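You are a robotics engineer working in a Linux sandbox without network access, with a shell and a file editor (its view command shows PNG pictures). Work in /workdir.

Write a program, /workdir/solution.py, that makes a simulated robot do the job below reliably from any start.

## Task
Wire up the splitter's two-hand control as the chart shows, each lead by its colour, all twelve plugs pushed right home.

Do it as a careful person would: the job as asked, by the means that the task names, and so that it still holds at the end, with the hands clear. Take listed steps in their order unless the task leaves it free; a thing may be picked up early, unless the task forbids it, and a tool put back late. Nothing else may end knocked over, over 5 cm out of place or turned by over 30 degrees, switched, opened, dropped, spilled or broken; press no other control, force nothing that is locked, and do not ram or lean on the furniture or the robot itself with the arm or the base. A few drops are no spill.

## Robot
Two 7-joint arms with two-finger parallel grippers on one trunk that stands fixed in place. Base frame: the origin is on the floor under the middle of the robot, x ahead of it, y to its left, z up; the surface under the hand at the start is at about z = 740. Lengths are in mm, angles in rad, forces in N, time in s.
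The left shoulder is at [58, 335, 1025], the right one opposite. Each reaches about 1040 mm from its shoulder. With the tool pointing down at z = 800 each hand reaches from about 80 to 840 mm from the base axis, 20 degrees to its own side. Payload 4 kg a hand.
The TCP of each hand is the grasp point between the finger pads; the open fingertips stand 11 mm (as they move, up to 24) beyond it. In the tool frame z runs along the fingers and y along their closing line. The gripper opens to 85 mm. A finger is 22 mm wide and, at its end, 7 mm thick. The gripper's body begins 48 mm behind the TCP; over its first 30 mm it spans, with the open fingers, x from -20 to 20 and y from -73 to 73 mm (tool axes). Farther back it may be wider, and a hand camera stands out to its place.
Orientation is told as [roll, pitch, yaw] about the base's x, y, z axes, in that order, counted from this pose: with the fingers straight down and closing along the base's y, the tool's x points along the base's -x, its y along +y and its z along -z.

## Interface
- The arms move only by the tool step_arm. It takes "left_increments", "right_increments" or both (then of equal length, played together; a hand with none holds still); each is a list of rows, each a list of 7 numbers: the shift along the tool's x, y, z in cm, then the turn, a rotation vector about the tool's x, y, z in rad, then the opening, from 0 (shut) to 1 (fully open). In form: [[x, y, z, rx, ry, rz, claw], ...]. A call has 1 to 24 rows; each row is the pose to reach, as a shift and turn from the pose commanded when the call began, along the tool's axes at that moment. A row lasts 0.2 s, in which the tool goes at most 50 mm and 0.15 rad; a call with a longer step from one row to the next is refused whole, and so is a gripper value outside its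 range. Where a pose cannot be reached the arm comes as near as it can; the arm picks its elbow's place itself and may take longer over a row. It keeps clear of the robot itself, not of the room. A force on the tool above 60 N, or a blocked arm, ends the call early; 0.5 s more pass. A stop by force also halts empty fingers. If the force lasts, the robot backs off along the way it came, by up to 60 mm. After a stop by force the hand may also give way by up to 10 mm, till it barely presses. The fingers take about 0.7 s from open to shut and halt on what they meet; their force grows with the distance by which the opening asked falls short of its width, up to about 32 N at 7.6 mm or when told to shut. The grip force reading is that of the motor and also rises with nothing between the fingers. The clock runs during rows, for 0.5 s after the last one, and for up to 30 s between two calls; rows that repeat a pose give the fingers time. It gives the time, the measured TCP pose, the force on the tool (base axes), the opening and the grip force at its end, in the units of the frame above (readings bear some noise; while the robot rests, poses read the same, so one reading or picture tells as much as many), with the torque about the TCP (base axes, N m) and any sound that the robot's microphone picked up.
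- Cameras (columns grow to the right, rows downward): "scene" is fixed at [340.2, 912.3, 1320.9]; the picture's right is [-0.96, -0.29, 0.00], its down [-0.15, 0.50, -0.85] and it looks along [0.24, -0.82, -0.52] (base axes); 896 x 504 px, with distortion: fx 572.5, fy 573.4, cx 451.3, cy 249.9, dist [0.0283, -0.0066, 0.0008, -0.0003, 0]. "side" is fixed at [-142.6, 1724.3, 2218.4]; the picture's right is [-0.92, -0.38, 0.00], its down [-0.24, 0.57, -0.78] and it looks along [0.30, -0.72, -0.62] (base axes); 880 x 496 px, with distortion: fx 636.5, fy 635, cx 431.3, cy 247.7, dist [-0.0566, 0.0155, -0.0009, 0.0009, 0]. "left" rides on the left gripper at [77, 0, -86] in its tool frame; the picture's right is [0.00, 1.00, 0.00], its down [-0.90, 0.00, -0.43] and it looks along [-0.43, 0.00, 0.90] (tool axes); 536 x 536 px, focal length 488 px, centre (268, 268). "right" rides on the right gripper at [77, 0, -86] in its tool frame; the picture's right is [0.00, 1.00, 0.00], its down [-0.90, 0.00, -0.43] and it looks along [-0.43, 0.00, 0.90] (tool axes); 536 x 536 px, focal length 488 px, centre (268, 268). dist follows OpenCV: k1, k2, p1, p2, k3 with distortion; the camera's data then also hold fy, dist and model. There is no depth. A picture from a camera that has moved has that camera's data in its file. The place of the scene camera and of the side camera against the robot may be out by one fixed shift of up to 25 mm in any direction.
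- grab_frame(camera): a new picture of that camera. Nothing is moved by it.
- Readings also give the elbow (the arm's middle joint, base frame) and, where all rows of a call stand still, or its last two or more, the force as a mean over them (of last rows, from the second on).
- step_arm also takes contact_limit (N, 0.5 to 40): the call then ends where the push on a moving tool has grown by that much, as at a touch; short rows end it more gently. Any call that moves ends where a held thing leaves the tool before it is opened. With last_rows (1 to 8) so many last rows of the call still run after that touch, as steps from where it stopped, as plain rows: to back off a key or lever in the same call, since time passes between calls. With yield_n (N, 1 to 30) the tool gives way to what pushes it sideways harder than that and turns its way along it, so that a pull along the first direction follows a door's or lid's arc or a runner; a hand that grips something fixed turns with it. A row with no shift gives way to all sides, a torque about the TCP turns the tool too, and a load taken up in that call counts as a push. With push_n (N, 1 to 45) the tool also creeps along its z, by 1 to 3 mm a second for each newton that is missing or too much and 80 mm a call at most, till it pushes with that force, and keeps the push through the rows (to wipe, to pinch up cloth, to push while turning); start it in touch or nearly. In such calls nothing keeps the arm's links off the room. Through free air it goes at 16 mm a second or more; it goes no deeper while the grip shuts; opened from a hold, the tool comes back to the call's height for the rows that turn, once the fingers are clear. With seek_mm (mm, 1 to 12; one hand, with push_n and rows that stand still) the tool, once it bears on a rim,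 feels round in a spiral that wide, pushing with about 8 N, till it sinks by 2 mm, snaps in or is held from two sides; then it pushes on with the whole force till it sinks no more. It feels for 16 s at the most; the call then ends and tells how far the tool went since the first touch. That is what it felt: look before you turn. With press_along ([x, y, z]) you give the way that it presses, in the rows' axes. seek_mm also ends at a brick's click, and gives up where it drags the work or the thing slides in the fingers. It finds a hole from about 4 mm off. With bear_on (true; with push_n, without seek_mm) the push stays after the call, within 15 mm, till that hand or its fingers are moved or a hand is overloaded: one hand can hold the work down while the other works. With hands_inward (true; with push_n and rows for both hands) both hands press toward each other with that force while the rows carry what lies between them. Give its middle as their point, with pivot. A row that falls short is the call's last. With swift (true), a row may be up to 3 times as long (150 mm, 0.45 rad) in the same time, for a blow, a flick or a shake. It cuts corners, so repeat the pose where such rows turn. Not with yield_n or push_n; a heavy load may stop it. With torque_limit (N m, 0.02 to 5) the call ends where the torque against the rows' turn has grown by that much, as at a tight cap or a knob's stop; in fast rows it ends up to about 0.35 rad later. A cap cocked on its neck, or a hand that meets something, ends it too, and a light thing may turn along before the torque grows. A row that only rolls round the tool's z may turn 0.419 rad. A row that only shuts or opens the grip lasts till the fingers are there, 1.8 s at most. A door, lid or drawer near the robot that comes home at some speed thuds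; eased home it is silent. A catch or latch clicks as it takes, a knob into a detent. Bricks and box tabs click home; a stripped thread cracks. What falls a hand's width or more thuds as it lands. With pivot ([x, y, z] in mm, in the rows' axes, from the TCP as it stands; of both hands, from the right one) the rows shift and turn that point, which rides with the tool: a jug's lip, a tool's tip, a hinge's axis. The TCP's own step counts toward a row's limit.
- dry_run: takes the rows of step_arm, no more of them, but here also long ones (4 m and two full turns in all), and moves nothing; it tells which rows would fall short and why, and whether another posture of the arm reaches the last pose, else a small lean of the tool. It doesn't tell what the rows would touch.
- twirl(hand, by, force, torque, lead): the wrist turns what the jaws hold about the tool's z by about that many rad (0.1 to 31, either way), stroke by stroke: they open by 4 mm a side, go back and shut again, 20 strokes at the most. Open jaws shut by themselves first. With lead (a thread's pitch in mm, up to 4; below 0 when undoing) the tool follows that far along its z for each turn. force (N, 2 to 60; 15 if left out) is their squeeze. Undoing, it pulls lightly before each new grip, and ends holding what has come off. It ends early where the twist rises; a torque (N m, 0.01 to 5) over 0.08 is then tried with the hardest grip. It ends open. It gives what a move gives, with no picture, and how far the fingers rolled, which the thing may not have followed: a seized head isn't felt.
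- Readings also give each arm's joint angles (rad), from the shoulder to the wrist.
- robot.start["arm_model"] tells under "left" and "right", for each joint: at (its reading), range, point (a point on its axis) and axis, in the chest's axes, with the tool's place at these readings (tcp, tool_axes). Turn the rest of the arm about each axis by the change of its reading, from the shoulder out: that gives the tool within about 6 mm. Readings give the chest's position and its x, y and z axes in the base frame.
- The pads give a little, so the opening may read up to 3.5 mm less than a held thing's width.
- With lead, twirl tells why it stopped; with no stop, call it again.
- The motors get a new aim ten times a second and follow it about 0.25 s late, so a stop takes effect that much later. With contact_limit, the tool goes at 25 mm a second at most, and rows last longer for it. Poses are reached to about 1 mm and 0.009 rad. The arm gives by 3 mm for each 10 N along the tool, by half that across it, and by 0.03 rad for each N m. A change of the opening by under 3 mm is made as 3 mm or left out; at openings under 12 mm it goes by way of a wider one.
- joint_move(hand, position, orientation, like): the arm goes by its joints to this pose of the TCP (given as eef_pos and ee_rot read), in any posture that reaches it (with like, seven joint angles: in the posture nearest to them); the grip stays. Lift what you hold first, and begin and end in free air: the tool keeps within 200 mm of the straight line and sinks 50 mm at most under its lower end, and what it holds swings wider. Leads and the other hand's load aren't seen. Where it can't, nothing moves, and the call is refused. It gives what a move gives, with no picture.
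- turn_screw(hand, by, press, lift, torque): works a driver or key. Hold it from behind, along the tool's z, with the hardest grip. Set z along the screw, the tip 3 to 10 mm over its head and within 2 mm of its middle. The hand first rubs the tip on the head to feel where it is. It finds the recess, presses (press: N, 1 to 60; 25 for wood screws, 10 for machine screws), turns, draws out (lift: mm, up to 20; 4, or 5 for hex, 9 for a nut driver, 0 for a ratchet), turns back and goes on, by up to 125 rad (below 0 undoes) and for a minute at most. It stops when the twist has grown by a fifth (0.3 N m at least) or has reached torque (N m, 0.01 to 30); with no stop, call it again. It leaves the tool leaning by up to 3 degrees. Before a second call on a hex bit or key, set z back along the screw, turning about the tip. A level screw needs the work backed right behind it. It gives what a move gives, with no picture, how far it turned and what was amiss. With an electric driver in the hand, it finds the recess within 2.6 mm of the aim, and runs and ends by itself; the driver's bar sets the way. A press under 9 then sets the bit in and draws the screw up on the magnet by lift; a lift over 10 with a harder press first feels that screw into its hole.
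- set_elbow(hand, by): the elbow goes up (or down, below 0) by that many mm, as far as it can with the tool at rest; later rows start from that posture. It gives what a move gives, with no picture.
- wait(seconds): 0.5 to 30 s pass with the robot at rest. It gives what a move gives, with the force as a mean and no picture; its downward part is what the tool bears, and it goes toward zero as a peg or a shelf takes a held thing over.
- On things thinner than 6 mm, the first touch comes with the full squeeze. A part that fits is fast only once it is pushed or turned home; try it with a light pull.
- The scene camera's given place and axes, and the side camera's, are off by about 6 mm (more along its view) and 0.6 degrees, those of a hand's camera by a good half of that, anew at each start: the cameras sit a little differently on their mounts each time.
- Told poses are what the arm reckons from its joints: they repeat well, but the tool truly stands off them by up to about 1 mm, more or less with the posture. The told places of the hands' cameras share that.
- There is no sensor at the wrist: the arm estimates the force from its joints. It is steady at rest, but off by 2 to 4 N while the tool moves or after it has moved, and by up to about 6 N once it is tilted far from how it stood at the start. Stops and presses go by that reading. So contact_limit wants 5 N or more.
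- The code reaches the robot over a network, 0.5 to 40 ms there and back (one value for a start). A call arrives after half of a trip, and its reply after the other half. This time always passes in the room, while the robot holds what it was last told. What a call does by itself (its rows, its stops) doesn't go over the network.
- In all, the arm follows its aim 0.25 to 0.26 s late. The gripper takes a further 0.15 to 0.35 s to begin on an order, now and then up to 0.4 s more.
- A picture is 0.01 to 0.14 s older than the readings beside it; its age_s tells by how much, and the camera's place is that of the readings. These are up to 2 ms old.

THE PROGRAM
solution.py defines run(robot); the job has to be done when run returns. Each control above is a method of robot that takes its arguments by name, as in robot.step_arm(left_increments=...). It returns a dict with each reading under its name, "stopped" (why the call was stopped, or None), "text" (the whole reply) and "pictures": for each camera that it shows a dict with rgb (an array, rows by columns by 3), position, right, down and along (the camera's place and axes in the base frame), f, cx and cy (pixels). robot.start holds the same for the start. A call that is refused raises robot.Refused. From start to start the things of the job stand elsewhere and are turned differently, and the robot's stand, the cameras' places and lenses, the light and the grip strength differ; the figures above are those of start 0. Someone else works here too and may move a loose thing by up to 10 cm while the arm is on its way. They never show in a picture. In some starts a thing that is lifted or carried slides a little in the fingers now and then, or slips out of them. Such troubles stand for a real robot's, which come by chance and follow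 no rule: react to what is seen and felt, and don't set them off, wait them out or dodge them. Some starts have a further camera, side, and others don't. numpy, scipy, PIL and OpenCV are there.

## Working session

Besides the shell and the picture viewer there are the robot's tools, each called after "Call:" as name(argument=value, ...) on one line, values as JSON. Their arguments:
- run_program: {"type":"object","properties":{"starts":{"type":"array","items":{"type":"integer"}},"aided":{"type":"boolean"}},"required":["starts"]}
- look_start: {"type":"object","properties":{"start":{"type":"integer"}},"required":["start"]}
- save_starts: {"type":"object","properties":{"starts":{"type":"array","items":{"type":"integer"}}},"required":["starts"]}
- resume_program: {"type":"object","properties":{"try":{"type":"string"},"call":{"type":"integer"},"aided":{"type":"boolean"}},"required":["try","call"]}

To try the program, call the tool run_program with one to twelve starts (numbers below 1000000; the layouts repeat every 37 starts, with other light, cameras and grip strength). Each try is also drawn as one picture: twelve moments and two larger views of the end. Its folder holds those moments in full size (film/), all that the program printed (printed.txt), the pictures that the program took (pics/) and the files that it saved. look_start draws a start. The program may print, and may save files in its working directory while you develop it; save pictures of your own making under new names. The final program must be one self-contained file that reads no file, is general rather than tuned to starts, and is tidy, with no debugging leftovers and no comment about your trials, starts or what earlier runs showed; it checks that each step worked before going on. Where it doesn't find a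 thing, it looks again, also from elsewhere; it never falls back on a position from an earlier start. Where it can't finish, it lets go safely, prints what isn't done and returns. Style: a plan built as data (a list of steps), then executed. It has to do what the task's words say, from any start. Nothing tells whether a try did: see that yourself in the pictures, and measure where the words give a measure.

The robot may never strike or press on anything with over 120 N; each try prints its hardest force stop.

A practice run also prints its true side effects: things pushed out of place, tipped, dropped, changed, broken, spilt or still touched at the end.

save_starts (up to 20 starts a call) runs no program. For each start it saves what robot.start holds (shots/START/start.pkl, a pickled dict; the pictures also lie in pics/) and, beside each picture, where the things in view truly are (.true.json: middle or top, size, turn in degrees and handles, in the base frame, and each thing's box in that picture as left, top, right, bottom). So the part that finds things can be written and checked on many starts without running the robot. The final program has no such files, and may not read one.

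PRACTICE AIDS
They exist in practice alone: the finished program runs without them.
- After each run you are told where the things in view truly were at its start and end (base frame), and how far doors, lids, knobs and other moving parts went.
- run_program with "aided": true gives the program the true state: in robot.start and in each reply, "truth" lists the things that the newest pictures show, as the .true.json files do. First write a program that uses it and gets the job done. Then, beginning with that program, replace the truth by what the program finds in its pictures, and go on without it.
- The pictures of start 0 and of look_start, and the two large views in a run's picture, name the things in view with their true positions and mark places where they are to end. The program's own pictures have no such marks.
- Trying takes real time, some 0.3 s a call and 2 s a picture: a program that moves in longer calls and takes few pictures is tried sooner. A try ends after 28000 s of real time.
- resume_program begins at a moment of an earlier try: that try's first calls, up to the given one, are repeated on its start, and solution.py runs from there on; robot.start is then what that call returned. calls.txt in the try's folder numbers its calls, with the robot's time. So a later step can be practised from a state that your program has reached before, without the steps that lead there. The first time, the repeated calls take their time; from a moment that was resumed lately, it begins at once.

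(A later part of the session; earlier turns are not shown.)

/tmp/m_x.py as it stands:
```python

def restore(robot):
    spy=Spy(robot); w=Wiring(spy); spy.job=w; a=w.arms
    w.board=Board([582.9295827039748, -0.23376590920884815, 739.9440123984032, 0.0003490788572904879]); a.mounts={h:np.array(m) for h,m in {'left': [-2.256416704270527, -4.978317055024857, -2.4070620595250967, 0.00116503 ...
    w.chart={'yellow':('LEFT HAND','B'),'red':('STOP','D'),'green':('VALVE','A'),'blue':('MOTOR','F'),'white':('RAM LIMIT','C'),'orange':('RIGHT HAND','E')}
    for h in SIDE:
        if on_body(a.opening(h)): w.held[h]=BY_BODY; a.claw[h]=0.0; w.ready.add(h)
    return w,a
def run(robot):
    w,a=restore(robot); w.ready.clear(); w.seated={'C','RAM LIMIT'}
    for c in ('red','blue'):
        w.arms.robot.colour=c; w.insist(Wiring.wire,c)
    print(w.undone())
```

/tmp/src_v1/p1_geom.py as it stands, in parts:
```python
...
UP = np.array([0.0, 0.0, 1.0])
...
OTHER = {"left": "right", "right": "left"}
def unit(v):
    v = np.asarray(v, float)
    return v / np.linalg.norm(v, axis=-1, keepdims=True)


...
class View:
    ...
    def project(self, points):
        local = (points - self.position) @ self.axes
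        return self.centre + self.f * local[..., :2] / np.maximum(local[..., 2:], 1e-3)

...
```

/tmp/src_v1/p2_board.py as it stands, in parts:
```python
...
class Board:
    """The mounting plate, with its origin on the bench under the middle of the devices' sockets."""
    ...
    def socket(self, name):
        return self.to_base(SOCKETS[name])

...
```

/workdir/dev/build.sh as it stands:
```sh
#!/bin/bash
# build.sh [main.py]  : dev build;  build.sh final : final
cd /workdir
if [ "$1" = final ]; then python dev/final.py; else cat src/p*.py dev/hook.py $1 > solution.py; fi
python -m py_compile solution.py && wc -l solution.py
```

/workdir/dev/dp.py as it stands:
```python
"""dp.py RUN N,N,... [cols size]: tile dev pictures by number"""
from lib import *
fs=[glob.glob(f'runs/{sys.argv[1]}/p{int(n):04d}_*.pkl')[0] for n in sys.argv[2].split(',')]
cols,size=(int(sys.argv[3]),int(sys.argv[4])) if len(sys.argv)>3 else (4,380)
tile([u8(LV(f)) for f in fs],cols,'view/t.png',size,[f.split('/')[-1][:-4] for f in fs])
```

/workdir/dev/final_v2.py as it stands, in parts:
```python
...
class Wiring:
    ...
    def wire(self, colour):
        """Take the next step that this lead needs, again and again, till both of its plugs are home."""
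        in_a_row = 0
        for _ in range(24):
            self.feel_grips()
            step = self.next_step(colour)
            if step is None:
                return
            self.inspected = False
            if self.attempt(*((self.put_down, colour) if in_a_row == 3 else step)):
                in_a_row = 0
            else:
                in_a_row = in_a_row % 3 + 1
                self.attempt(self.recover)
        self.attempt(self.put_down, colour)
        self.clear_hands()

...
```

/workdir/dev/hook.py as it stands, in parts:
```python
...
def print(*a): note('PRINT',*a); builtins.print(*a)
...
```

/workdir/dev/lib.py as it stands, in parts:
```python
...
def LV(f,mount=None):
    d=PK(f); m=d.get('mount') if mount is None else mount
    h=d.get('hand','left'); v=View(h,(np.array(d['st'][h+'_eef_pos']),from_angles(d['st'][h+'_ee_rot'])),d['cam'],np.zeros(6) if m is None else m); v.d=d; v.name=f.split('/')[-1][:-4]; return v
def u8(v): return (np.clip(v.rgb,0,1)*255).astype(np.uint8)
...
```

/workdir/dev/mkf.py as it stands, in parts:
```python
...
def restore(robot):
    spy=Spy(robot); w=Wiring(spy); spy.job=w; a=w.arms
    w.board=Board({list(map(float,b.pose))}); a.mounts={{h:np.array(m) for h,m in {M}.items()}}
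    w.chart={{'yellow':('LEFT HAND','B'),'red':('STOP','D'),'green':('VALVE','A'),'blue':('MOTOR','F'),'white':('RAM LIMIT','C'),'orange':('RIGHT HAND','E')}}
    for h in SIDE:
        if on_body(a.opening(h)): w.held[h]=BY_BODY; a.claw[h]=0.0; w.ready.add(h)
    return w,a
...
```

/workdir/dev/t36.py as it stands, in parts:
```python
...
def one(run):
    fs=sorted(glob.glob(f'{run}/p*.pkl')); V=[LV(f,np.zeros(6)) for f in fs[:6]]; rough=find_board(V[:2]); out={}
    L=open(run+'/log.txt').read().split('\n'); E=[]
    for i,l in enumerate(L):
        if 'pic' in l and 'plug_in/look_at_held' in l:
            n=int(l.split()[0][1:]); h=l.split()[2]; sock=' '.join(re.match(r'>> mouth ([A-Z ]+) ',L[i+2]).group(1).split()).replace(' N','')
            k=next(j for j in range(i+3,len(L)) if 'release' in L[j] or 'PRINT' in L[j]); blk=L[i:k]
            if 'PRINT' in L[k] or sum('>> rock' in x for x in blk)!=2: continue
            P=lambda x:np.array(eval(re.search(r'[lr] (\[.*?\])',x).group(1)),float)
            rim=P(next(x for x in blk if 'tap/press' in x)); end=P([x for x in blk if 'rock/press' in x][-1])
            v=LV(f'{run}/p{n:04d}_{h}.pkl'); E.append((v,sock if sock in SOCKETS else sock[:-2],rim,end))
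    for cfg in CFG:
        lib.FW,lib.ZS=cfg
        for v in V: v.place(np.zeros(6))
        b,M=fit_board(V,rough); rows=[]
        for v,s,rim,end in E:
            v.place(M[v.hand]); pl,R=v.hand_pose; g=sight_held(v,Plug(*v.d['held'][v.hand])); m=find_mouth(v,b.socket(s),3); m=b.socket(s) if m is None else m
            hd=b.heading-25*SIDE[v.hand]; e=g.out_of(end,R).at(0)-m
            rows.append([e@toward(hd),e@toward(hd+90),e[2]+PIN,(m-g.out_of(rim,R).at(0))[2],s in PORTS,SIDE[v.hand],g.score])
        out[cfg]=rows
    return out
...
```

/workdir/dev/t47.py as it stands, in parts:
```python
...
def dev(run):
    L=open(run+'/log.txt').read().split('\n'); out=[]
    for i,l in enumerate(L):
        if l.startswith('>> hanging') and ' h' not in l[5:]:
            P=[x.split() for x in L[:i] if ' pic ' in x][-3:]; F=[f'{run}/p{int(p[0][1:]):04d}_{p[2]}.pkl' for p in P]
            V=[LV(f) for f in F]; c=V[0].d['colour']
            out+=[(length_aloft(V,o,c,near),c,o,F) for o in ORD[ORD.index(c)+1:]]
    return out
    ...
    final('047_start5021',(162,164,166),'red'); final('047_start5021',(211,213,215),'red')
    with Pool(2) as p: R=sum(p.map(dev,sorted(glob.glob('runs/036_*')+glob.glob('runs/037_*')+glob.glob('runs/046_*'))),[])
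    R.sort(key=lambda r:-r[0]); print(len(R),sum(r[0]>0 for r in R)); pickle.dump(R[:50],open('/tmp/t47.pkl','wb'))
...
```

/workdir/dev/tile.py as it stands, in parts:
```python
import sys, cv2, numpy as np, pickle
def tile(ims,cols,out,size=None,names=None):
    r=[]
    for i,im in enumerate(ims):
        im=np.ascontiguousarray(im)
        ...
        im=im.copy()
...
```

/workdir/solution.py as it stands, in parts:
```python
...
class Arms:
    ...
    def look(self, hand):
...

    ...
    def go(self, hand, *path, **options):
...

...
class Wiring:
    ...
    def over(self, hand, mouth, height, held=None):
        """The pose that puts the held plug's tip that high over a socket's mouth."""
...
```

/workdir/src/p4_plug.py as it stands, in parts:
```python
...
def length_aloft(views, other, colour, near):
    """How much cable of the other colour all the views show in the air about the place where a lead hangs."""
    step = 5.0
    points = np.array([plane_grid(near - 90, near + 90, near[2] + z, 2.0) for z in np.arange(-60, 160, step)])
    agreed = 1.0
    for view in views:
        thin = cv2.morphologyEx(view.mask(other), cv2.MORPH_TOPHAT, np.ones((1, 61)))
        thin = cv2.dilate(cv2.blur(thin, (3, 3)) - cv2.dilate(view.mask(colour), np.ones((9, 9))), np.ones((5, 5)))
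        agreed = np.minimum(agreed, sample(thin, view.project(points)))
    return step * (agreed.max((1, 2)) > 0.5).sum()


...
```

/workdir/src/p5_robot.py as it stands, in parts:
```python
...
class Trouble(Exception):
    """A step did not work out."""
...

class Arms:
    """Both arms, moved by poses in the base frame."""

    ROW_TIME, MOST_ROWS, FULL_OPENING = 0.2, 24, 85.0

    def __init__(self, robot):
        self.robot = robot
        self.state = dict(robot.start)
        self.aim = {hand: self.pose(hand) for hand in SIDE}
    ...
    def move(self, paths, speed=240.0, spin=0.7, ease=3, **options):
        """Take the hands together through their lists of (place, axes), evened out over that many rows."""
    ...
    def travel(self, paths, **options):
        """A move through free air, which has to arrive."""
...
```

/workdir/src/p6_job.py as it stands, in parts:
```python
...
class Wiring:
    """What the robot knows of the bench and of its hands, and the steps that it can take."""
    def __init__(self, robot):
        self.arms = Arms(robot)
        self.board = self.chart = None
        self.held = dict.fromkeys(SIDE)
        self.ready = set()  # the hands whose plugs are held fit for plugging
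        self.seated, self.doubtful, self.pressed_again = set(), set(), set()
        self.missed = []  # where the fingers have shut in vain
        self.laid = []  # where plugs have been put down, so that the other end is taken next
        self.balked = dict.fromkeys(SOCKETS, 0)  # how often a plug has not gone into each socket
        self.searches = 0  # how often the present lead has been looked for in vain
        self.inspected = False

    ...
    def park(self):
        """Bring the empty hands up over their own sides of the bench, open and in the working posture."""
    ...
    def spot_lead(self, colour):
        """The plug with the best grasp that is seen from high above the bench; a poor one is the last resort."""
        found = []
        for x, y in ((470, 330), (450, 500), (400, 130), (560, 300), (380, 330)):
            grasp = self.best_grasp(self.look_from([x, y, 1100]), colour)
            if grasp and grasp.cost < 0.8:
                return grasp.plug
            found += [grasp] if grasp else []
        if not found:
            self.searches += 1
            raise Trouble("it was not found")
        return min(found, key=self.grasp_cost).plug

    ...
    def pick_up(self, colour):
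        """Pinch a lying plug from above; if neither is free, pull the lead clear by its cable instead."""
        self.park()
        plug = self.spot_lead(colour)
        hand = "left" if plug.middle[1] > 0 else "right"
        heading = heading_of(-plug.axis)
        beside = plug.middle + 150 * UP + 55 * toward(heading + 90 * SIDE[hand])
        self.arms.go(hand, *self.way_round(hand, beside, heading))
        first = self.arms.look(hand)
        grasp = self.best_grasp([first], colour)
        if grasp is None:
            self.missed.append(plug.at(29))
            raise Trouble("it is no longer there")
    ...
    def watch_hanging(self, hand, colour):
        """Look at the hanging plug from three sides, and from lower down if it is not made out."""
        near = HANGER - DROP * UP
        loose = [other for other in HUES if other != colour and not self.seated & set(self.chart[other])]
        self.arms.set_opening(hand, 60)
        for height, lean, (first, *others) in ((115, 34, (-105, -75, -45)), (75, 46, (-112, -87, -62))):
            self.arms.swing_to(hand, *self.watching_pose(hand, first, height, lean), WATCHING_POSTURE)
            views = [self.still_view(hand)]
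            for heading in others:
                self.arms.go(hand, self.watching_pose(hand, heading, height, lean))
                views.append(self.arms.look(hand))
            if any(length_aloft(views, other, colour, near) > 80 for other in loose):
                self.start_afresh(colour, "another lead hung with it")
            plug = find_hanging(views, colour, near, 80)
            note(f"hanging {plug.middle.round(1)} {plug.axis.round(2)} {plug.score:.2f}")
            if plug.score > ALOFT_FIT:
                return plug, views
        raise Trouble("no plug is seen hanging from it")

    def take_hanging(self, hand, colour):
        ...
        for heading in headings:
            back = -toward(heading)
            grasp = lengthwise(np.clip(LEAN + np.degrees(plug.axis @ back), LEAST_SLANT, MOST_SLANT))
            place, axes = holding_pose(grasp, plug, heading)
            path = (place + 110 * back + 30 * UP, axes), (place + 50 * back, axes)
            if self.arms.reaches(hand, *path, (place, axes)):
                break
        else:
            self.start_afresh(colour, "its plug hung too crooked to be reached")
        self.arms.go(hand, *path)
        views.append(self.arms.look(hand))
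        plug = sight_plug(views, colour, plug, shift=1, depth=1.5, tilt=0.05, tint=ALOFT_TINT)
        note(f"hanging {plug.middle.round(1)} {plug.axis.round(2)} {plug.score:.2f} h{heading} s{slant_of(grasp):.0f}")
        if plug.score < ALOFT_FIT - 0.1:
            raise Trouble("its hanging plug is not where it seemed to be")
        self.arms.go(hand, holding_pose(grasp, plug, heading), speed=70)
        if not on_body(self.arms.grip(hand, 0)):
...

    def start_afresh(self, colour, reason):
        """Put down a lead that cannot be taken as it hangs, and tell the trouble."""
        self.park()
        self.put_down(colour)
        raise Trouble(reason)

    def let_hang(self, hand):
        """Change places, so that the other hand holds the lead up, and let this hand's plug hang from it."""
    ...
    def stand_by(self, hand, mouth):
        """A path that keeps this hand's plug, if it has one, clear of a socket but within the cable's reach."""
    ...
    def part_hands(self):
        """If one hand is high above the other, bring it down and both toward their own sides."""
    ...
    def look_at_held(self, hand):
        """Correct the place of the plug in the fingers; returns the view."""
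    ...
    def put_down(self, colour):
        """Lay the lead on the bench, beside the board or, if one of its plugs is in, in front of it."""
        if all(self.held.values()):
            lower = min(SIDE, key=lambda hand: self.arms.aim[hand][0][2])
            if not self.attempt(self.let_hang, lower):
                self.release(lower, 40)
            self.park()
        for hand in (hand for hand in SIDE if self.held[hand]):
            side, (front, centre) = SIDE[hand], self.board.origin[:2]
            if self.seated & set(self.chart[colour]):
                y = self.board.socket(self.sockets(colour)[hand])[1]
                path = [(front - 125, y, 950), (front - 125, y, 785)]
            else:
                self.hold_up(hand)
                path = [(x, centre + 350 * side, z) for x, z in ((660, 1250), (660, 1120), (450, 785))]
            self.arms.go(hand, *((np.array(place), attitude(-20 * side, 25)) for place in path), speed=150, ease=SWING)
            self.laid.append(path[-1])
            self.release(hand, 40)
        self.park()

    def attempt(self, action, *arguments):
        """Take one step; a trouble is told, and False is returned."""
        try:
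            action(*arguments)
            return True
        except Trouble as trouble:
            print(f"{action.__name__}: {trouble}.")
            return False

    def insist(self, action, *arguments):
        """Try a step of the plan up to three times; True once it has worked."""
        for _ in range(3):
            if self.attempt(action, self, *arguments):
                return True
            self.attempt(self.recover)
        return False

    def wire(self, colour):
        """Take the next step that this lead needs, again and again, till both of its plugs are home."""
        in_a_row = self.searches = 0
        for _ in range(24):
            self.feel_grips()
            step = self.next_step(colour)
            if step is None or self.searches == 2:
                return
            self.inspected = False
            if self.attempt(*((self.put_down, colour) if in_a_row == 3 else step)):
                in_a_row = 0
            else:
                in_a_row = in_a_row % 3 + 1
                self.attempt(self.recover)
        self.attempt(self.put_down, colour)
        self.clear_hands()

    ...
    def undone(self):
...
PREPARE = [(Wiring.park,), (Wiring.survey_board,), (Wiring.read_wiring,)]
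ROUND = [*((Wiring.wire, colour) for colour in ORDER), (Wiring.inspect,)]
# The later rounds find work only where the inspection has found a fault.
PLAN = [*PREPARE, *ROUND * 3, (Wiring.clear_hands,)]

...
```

View /workdir/view/t.png

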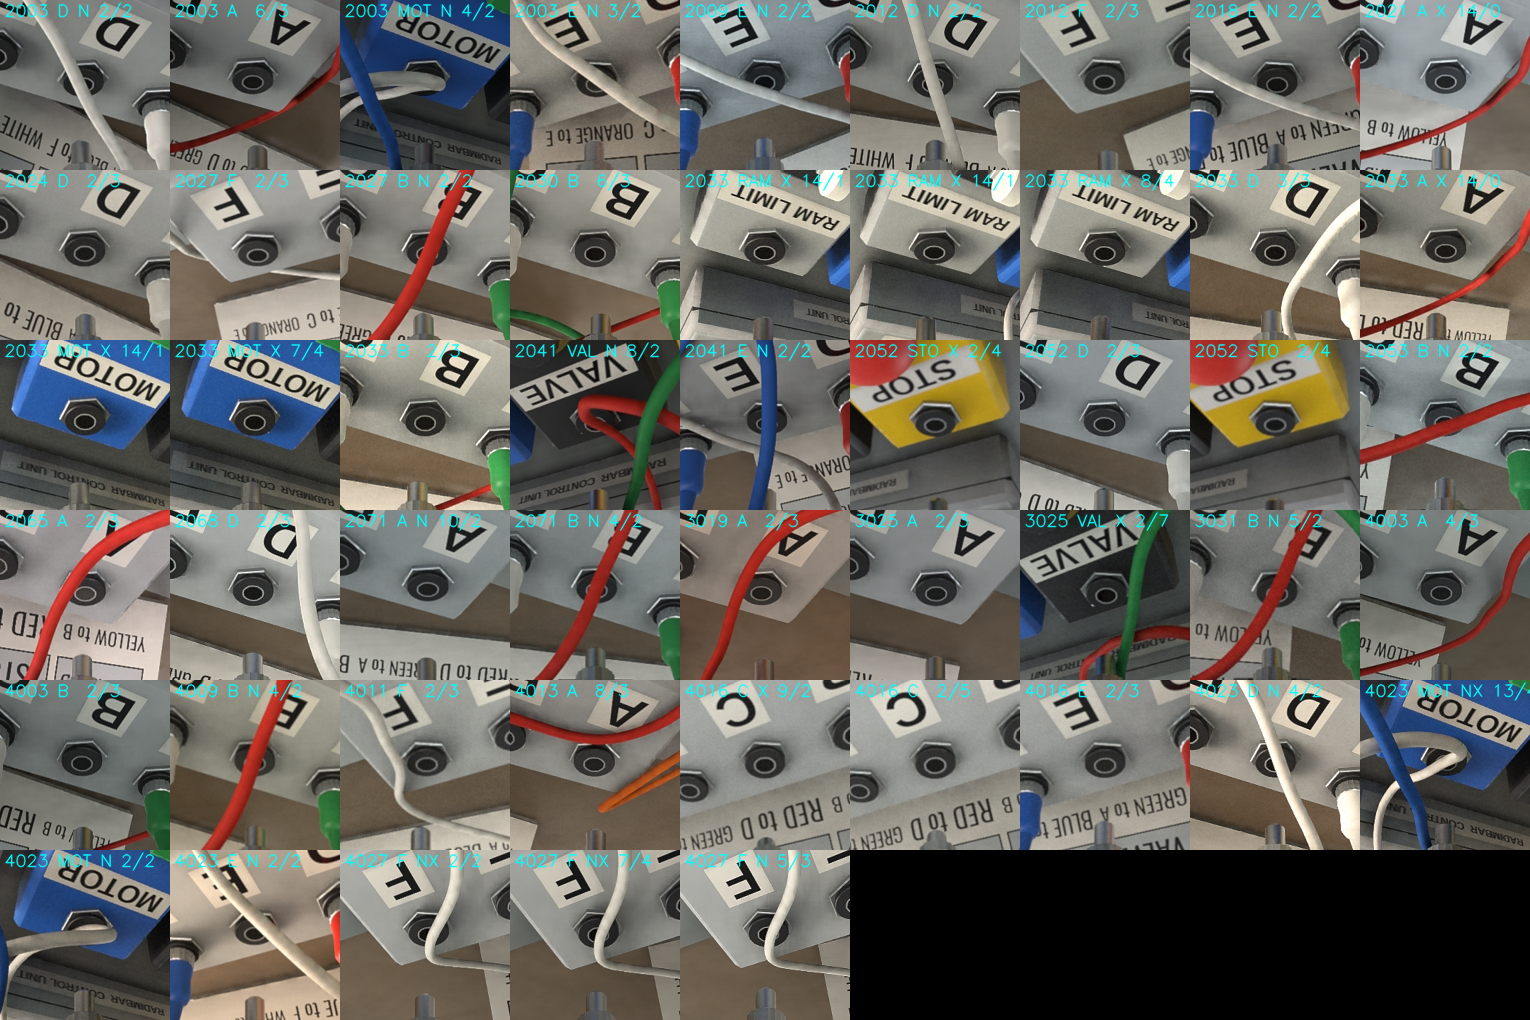

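View /workdir/runs/049_start5021/film.png

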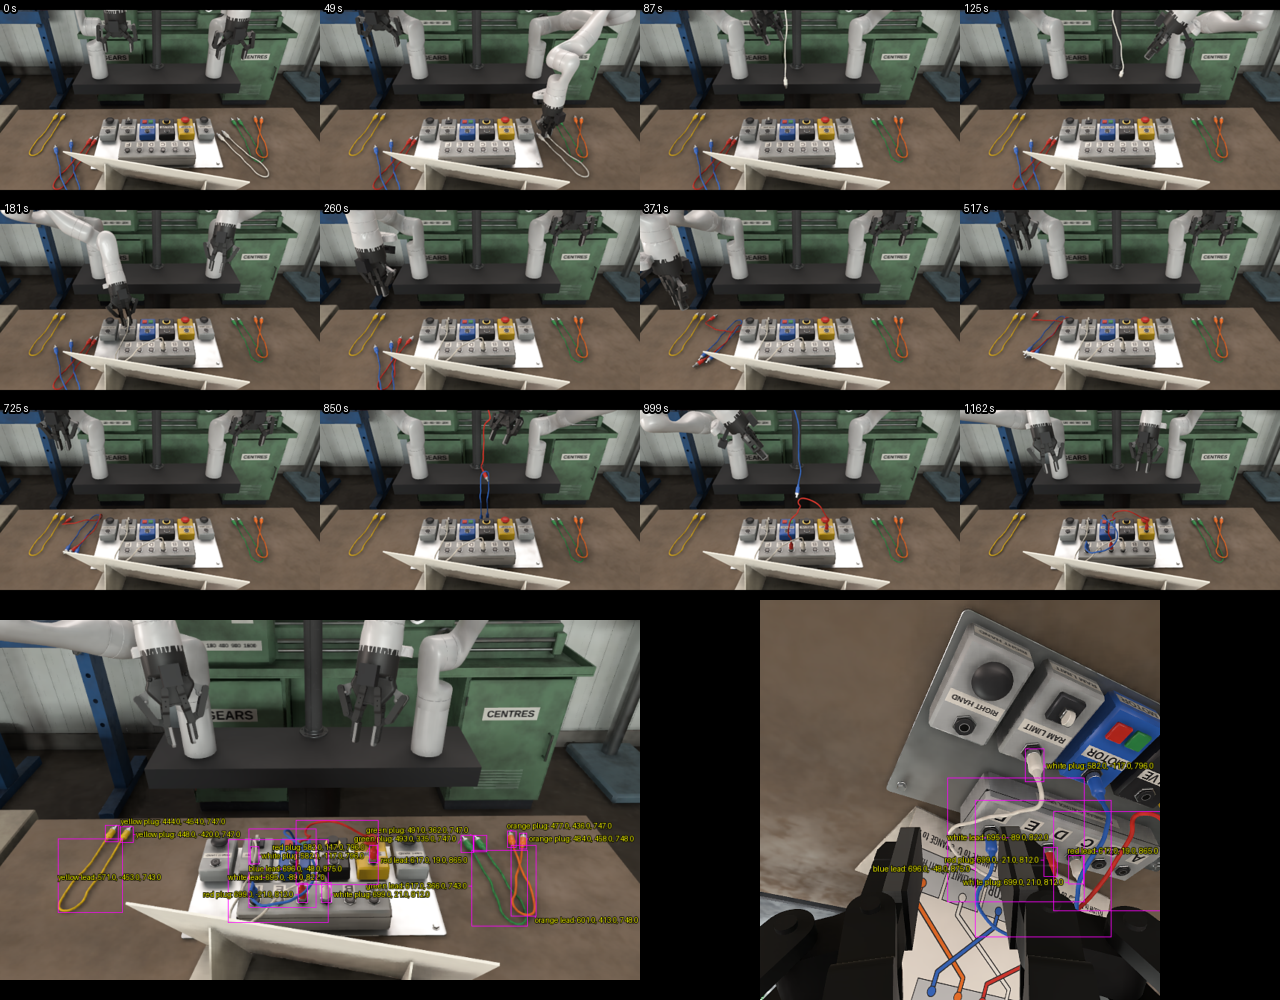

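```bash
cd /workdir; python dev/dp.py 049_start5021 33,37,51,78,99,115,147,176,197,213,242,261,263,289,338 5 300
```

```text
Traceback (most recent call last):
  File "/workdir/dev/dp.py", line 3, in <module>
    fs=[glob.glob(f'runs/{sys.argv[1]}/p{int(n):04d}_*.pkl')[0] for n in sys.argv[2].split(',')]
        ~~~~~~~~~~~~~~~~~~~~~~~~~~~~~~~~~~~~~~~~~~~~~~~~~~~~^^^
IndexError: list index out of range
```

View /workdir/view/t.png

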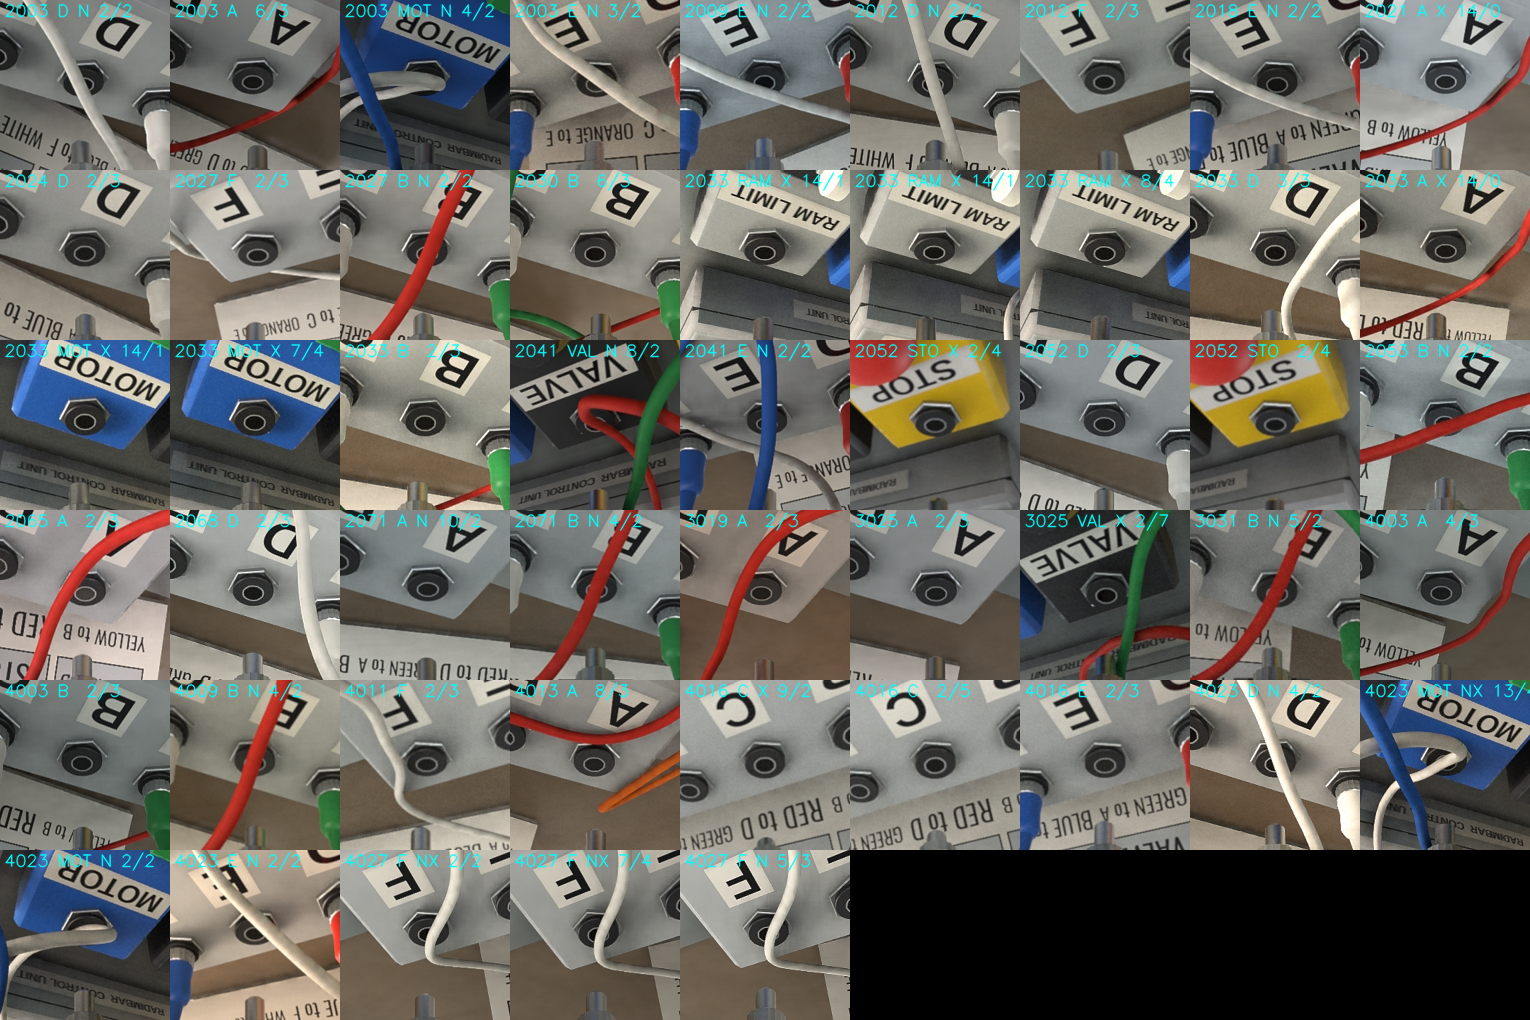

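```bash
cd /workdir; ls runs/049_start5021/ | tr '\n' ' ' | cut -c1-700; echo; ls -d runs/04[89]*
```

```text
calls.txt film film.png log.txt p0012_left.pkl p0014_left.pkl p0016_left.pkl p0032_left.pkl p0033_right.pkl p0035_right.pkl p0037_right.pkl p0048_left.pkl p0049_right.pkl p0051_right.pkl p0053_right.pkl p0078_left.pkl p0080_left.pkl p0082_left.pkl p0098_left.pkl p0099_right.pkl p0101_right.pkl p0103_right.pkl p0114_left.pkl p0115_right.pkl p0117_right.pkl p0119_right.pkl p0130_left.pkl p0131_right.pkl p0133_right.pkl p0135_right.pkl p0146_left.pkl p0147_right.pkl p0149_right.pkl p0151_right.pkl p0176_left.pkl p0178_left.pkl p0180_left.pkl p0196_left.pkl p0197_right.pkl p0199_right.pkl p0201_right.pkl p0212_left.pkl p0213_right.pkl p0215_right.pkl p0217_right.pkl p0226_left.pkl p0227_right.pk

runs/049_start5021
```

```bash
cd /workdir; sed -i 's|^fs=.*|A=sorted(glob.glob(f"runs/{sys.argv[1]}/p*.pkl")); fs=[min(A,key=lambda f:abs(int(f.split("/p")[-1][:4])-int(n))) for n in sys.argv[2].split(",")]|' dev/dp.py; rm view/t.png; python dev/dp.py 049_start5021 33,37,80,99,178,197,242,265,291,338 5 300 && echo ok
```

```text
ok
```

View /workdir/view/t.png

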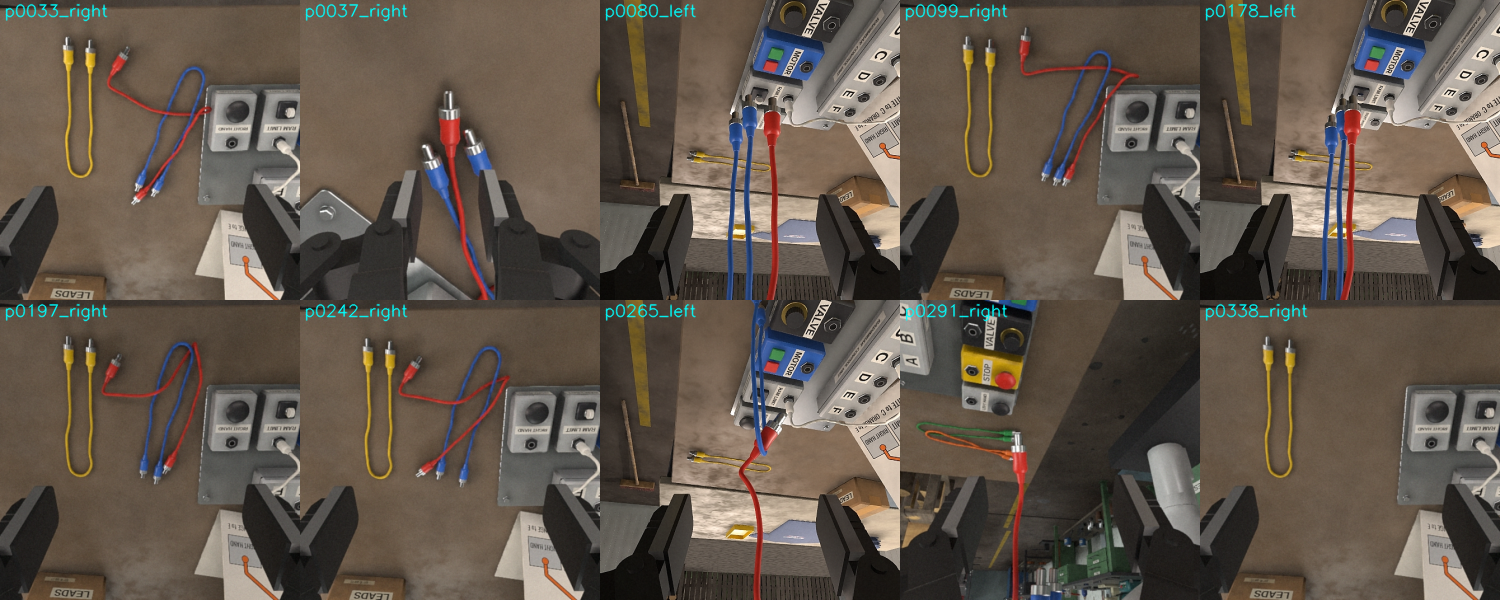

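```bash
cd /workdir; python - <<'E'
p='/workdir/src/p6_job.py'
s=open(p).read()
def rep(a,b):
    global s
    assert s.count(a)==1,(s.count(a),a)
    s=s.replace(a,b)
rep('''        self.searches = 0  # how often the present lead has been looked for in vain
''','')
rep('''            self.searches += 1
            raise Trouble("it was not found")''','''            raise PutOff("it was not found")''')
rep('''                self.start_afresh(colour, "another lead hung with it")''','''                raise PutOff("another lead hangs with it")''')
rep('''            self.start_afresh(colour, "its plug hung too crooked to be reached")''','''            self.park()
            self.put_down(colour)
            raise Trouble("its plug hung too crooked to be reached")''')
rep('''    def start_afresh(self, colour, reason):
        """Put down a lead that cannot be taken as it hangs, and tell the trouble."""
        self.park()
        self.put_down(colour)
        raise Trouble(reason)

''','')
rep('''            if not self.attempt(self.let_hang, lower):
''','''            if self.attempt(self.let_hang, lower):
''')
rep('''        """Take one step; a trouble is told, and False is returned."""
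        try:
            action(*arguments)
            return True
        except Trouble as trouble:
            print(f"{action.__name__}: {trouble}.")
            return False
''','''        """Take one step; returns None, or the trouble that it ran into, which is also told."""
        try:
            action(*arguments)
            return None
        except Trouble as trouble:
            print(f"{action.__name__}: {trouble}.")
            return trouble
''')
rep('''            if self.attempt(action, self, *arguments):
                return True
''','''            if self.attempt(action, self, *arguments) is None:
                return True
''')
rep('''            if self.attempt(self.let_hang, lower):
''','''            if self.attempt(self.let_hang, lower) is not None:
''')
rep('''        in_a_row = self.searches = 0
''','''        in_a_row = 0
''')
rep('''            if step is None or self.searches == 2:
''','''            if step is None:
''')
rep('''            if self.attempt(*((self.put_down, colour) if in_a_row == 3 else step)):
                in_a_row = 0
            else:
                in_a_row = in_a_row % 3 + 1
                self.attempt(self.recover)
''','''            trouble = self.attempt(*((self.put_down, colour) if in_a_row == 3 else step))
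            in_a_row = in_a_row % 3 + 1 if trouble else 0
            if trouble:
                self.attempt(self.recover)
            if isinstance(trouble, PutOff):
                break
''')
rep('''# The later rounds find work only where the inspection has found a fault.
PLAN = [*PREPARE, *ROUND * 3, (Wiring.clear_hands,)]''','''# The later rounds find work only where a lead has been put off or the inspection has found a fault.
PLAN = [*PREPARE, *ROUND * 5, (Wiring.clear_hands,)]''')
open(p,'w').write(s)
p='/workdir/src/p5_robot.py'
s=open(p).read()
rep('''class Arms:''','''class PutOff(Trouble):
    """A lead cannot be taken as things lie; the others are seen to first."""


class Arms:''')
open(p,'w').write(s)
p='/workdir/src/p4_plug.py'
s=open(p).read()
rep('np.arange(-60, 160, step)','np.arange(-130, 160, step)')
open(p,'w').write(s)
s=open('/workdir/dev/t47.py').read()
s=s.replace("    with Pool","    print([(r[0],r[3][0][-14:]) for r in dev('runs/049_start5021') if r[2]=='blue'])\n    print([length_aloft([LV(f'runs/049_start5021/p{n:04d}_left.pkl') for n in ns],'blue','red',near) for ns in ((12,14,16),(78,80,82),(176,178,180))])\n    with Pool")
open('/workdir/dev/t47.py','w').write(s)
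E
python dev/t47.py
```

```text
runs/047_start5021 (162, 164, 166) {'orange': np.float64(0.0), 'yellow': np.float64(0.0), 'green': np.float64(0.0), 'blue': np.float64(215.0)} 0.470592737197876
runs/047_start5021 (211, 213, 215) {'orange': np.float64(0.0), 'yellow': np.float64(40.0), 'green': np.float64(0.0), 'blue': np.float64(55.0)} 0.4405176639556885
[(np.float64(150.0), 'p0263_left.pkl'), (np.float64(45.0), '0291_right.pkl')]
[np.float64(215.0), np.float64(200.0), np.float64(210.0)]
1150 422
(np.float64(90.0), 'red', 'blue') runs/037_start2059/p0145_left.pkl
(np.float64(90.0), 'green', 'blue') runs/037_start2059/p0265_left.pkl
(np.float64(80.0), 'red', 'blue') runs/037_start2047/p0130_left.pkl
(np.float64(75.0), 'green', 'blue') runs/037_start2047/p0255_left.pkl
(np.float64(70.0), 'white', 'red') runs/036_start2006/p0063_left.pkl
(np.float64(65.0), 'white', 'yellow') runs/036_start2033/p1018_right.pkl
(np.float64(65.0), 'white', 'red') runs/037_start2041/p0068_left.pkl
(np.float64(65.0), 'red', 'blue') runs/037_start2065/p0130_left.pkl
```

```bash
cd /workdir; sed -i 's/np.ones((1, 61))/np.ones((1, 25))/; s/np.arange(-130, 160, step)/np.arange(-110, 160, step)/' src/p4_plug.py; python dev/t47.py
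```

```text
runs/047_start5021 (162, 164, 166) {'orange': np.float64(0.0), 'yellow': np.float64(0.0), 'green': np.float64(0.0), 'blue': np.float64(195.0)} 0.3817298412322998
runs/047_start5021 (211, 213, 215) {'orange': np.float64(0.0), 'yellow': np.float64(20.0), 'green': np.float64(0.0), 'blue': np.float64(25.0)} 0.3802297115325928
[(np.float64(130.0), 'p0263_left.pkl'), (np.float64(10.0), '0291_right.pkl')]
[np.float64(195.0), np.float64(180.0), np.float64(190.0)]
1150 334
(np.float64(50.0), 'white', 'yellow') runs/036_start2033/p1018_right.pkl
(np.float64(45.0), 'red', 'blue') runs/037_start2059/p0145_left.pkl
(np.float64(45.0), 'white', 'red') runs/046_start4003/p0067_left.pkl
(np.float64(40.0), 'blue', 'yellow') runs/036_start2033/p1088_right.pkl
(np.float64(40.0), 'green', 'blue') runs/037_start2059/p0265_left.pkl
(np.float64(35.0), 'red', 'blue') runs/036_start2006/p0130_left.pkl
(np.float64(30.0), 'green', 'blue') runs/036_start2006/p0254_left.pkl
(np.float64(25.0), 'blue', 'yellow') runs/036_start2006/p0352_right.pkl
```

```bash
cd /workdir; cat > /tmp/b1.py <<'E'
def run(robot):
    w,a=restore(robot); w.ready.clear(); w.seated={'C','RAM LIMIT'}
    for action,*args in PLAN[4:]:
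        w.arms.robot.colour=''.join(args); w.insist(action,*args)
    print(w.undone())
E
python dev/mkf.py 047_start5021 /tmp/b1.py >/dev/null
```

```text
(no output)
```

Call:
resume_program(try="047_start5021", call=151, aided=false)

```text
start 5021: the program ran to its end; ended at 1251 s after 547 calls; force stops 0; side effects: none; picture: runs/050_start5021/film.png
truly, at the start (base frame, mm): green lead middle [617.0, 366.0, 743.0]; green plug middle [491.0, 362.0, 747.0], turned -78.0 degrees; green plug middle [493.0, 335.0, 747.0], turned -79.0 degrees; yellow lead middle [571.0, -453.0, 743.0]; yellow plug middle [448.0, -420.0, 747.0], turned -98.0 degrees; yellow plug middle [444.0, -454.0, 747.0], turned -98.0 degrees; white lead middle [689.0, 330.0, 744.0]; white plug middle [571.0, 281.0, 747.0], turned -63.0 degrees; white plug middle [587.0, 257.0, 747.0], turned -62.0 degrees; red lead middle [721.0, -298.0, 744.0]; red plug middle [603.0, -248.0, 747.0], turned -107.0 degrees; red plug middle [599.0, -268.0, 747.0], turned -107.0 degrees; orange lead middle [601.0, 413.0, 748.0]; orange plug middle [484.0, 458.0, 748.0], turned 67.0 degrees; orange plug middle [477.0, 436.0, 747.0], turned 80.0 degrees; blue lead middle [746.0, -308.0, 746.0]
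truly, at the end (base frame, mm): green lead middle [660.0, 112.0, 801.0]; green plug middle [582.0, 39.0, 796.0], turned -163.0 degrees; green plug middle [699.0, 105.0, 812.0], turned -25.0 degrees; yellow lead middle [690.0, 160.0, 805.0]; yellow plug middle [582.0, 195.0, 796.0], turned -157.0 degrees; yellow plug middle [699.0, 63.0, 812.0], turned -10.0 degrees; white lead middle [694.0, -90.0, 821.0]; white plug middle [699.0, 21.0, 812.0], turned -163.0 degrees; white plug middle [582.0, -117.0, 796.0], turned -24.0 degrees; red lead middle [684.0, 98.0, 849.0]; red plug middle [699.0, -21.0, 812.0], turned 149.0 degrees; red plug middle [582.0, 117.0, 796.0], turned -25.0 degrees; orange lead middle [612.0, -138.0, 828.0]; orange plug middle [699.0, -64.0, 812.0], turned 89.0 degrees; orange plug middle [582.0, -195.0, 796.0], turned 174.0 degrees; blue lead middle [612.0, -107.0, 810.0]
take_hanging: another lead hangs with it.
[]
```

```bash
cd /workdir; cat > /tmp/b2.py <<'E'
def run(robot):
    w,a=restore(robot); w.seated={'C','RAM LIMIT','D','STOP'}; a.robot.colour='green'
    plain=w.sweep
    def sweep(hand,mouth):
        plain(hand,mouth); a.go(hand,w.over(hand,mouth,35),speed=60); a.look(hand); a.go(hand,w.over(hand,mouth,4),speed=60)
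    w.sweep=sweep
    w.insist(Wiring.wire,'green')
    print(w.undone())
E
python dev/mkf.py 047_start5003 /tmp/b2.py >/dev/null; tail -9 solution.py
```

```text
    return w,a
def run(robot):
    w,a=restore(robot); w.seated={'C','RAM LIMIT','D','STOP'}; a.robot.colour='green'
    plain=w.sweep
    def sweep(hand,mouth):
        plain(hand,mouth); a.go(hand,w.over(hand,mouth,35),speed=60); a.look(hand); a.go(hand,w.over(hand,mouth,4),speed=60)
    w.sweep=sweep
    w.insist(Wiring.wire,'green')
    print(w.undone())
```

Call:
resume_program(try="047_start5003", call=252, aided=false)

```text
start 5003: the program ran to its end; ended at 879 s after 233 calls; force stops 0; side effects: none; picture: runs/051_start5003/film.png
truly, at the start (base frame, mm): green lead middle [576.0, 399.0, 744.0]; green plug middle [450.0, 418.0, 747.0], turned -90.0 degrees; green plug middle [450.0, 384.0, 747.0], turned -90.0 degrees; yellow lead middle [624.0, -337.0, 743.0]; yellow plug middle [498.0, -361.0, 747.0], turned -72.0 degrees; yellow plug middle [509.0, -393.0, 747.0], turned -72.0 degrees; white lead middle [601.0, 349.0, 744.0]; white plug middle [481.0, 334.0, 747.0], turned -73.0 degrees; white plug middle [478.0, 300.0, 747.0], turned -74.0 degrees; red lead middle [676.0, -200.0, 743.0]; red plug middle [549.0, -224.0, 747.0], turned -55.0 degrees; red plug middle [568.0, -252.0, 747.0], turned -55.0 degrees; orange lead middle [547.0, 557.0, 743.0]; orange plug middle [422.0, 531.0, 747.0], turned -71.0 degrees; orange plug middle [433.0, 499.0, 747.0], turned -71.0 degrees; blue lead middle [508.0, -310.0, 743.0]
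truly, at the end (base frame, mm): green lead middle [605.0, 175.0, 825.0]; green plug middle [532.0, 89.0, 796.0], turned 156.0 degrees; green plug middle [649.0, 154.0, 815.0], turned 1.0 degrees; yellow lead middle [624.0, -337.0, 743.0]; yellow plug middle [498.0, -361.0, 747.0], turned -72.0 degrees; yellow plug middle [509.0, -393.0, 747.0], turned -72.0 degrees; white lead middle [645.0, -39.0, 821.0]; white plug middle [649.0, 71.0, 812.0], turned -165.0 degrees; white plug middle [532.0, -67.0, 796.0], turned -23.0 degrees; red lead middle [649.0, 125.0, 823.0]; red plug middle [532.0, 167.0, 796.0], turned -155.0 degrees; red plug middle [649.0, 29.0, 812.0], turned -46.0 degrees; orange lead middle [547.0, 557.0, 743.0]; orange plug middle [422.0, 531.0, 747.0], turned -71.0 degrees; orange plug middle [433.0, 499.0, 747.0], turned -71.0 degrees; blue lead middle [508.0, -310.0, 743.0]
plug_in: its plug did not go into A.
plug_in: its plug did not go into A.
plug_in: its plug did not go into A.
['LEFT HAND', 'MOTOR', 'RIGHT HAND', 'B', 'E', 'F']
```

```bash
cd /workdir; grep ">> \(tap\|rock\|mouth\|standing\|PRINT\|held\)\|pic .*\(sweep\|look_at\|let_go\)" runs/051_start5003/log.txt | sed 's/^>> //; s/ pic \(left\|right\)//; s/plug_in\///' | cut -c1-50 | tr '\n' ';' | cut -c1-3000; cat > dev/nd.py <<'E'
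"""nd.py RUN SOCKET [mm]: crops of the close dev pictures of a socket"""
from lib import *
ims=[];nm=[]
for f in sorted(glob.glob(f'runs/{sys.argv[1]}/p*.pkl')):
    v=LV(f)
    if v.d['board'] is None: continue
    m=Board(v.d['board']).socket(sys.argv[2]); d=m-v.position
    if np.linalg.norm(d)<215 and unit(d)@v.axes[:,2]>0.95:
        u=v.project(m+4*UP); w=int(int((sys.argv+[70])[3])*v.f/np.linalg.norm(d)); ims.append(cv2.resize(cv2.getRectSubPix(u8(v),(w,w),tuple(map(float,u))),(200,200),interpolation=cv2.INTER_CUBIC)); nm.append(v.name[1:5]+' '+v.d['tag'][-12:])
tile(ims,7,'view/t.png',None,nm)
E
rm view/t.png; python dev/nd.py 051_start5003 A && echo ok
```

```text
#2 look_at_held ;held [ 0.5   0.   -0.04] 1.12;mouth A None;tap 0 5.5 2.8;#8 sweep ;tap 0 5.5 2.7;tap 0 0.2 5.4;rock 22 3 9.2 None;rock 24 6 9.6 None;PRINT plug_in: its plug did not go into A.;#54 look_at_held ;held [ 1.52 -0.   -0.  ] 1.04;mouth A None;tap 0 5.5 2.9;#60 sweep ;tap 0 5.5 2.8;tap 0 0.2 6.0;rock 22 3 9.5 None;rock 24 6 10.3 None;#68 press_home/look_at_held ;held [ 1.7  -0.   -0.06] 0.86;rock 26 3 12.0 None;rock 30 6 12.9 None;PRINT plug_in: its plug did not go into A.;#108 look_at_held ;held [ 0.59 -0.    0.03] 1.03;mouth A None;tap 0 5.5 2.0;#114 sweep ;tap 0 5.5 2.2;tap 0 0.2 5.7;rock 22 3 9.4 None;rock 24 6 10.0 None;#122 press_home/look_at_held ;held [ 1.71 -0.   -0.05] 0.87;rock 26 3 11.9 None;rock 30 6 12.9 None;#130 press_home/look_at_held ;held [-1.05 -0.   -0.13] 0.84;rock 36 3 12.4 None;rock 44 4.5 13.2 None;PRINT plug_in: its plug did not go into A.;#180 look_at_held ;held [ 1.11  0.5  -0.01] 0.98;mouth A None;tap 0 5.5 2.9;#186 sweep ;tap 0 5.5 3.1;tap 0 0.2 6.1;rock 22 3 9.2 None;rock 24 6 9.9 None;#194 press_home/look_at_held ;held [ 1.49 -0.5  -0.07] 0.89;rock 26 3 12.6 None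;rock 30 6 13.1 None;#202 press_home/look_at_held ;held [-1.04 -0.   -0.17] 0.90;rock 36 3 13.8 None;rock 44 4.5 14.1 snap;rock 20 3 13.6 None;#214 let_go ;standing A [1.77 3.25];#218 look_at_held ;held [ 2.64  1.   -0.09] 0.99;mouth VALVE [-1.   1.5  0. ];tap 0 5.5 2.8;tap 0 0.2 0.9;tap 1.8 0.2 0.4;tap -1.8 0.2 6.0;rock 22 3 13.2 snap;rock 20 3 13.4 None;#230 let_go ;standing VALVE [1.83 0.5 ];PRINT ['LEFT HAND', 'MOTOR', 'RIGHT HAND', 'B', 'E;
ok
```

View /workdir/view/t.png

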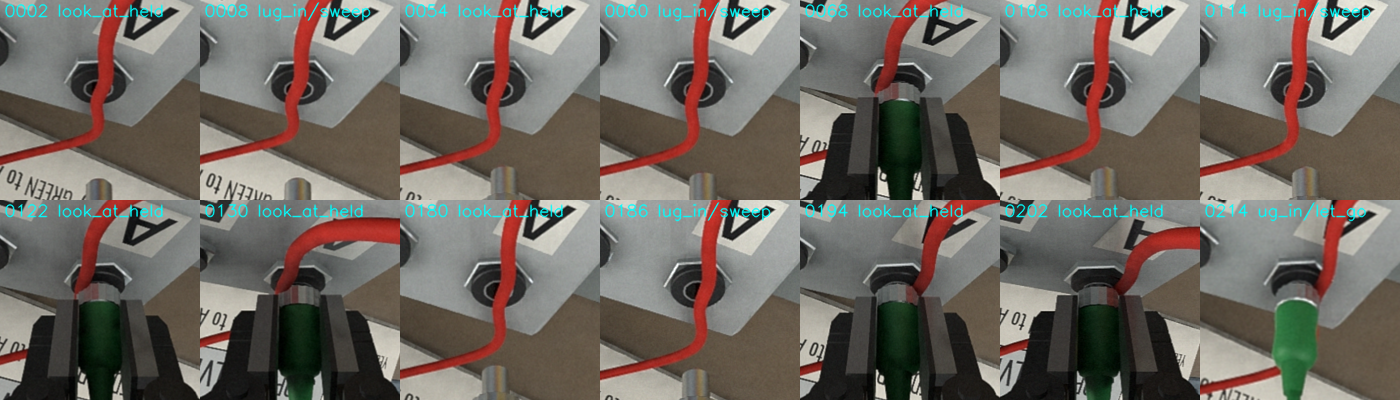

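```bash
cd /workdir; cat > /tmp/b2.py <<'E'
def run(robot):
    w,a=restore(robot); w.seated={'C','RAM LIMIT','D','STOP'}; a.robot.colour='green'
    hand='right'; mouth=w.board.socket('A'); w.part_hands()
    a.travel({hand: [w.over(hand, mouth, z) for z in (160, 35)], **w.stand_by(OTHER[hand], mouth)})
    w.look_at_held(hand)
    for L in (30,45,60):
        s,e=mouth+[0,-14,0],mouth+[0,L,0]
        a.move({hand:[w.over(hand,s,35),w.over(hand,s,2),w.over(hand,e,2),w.over(hand,e,50),w.over(hand,mouth,50),w.over(hand,mouth,35)]},speed=50,ease=1)
        w.look_at_held(hand); robot.grab_frame(camera='scene')
E
python dev/mkf.py 047_start5003 /tmp/b2.py >/dev/null
```

```text
(no output)
```

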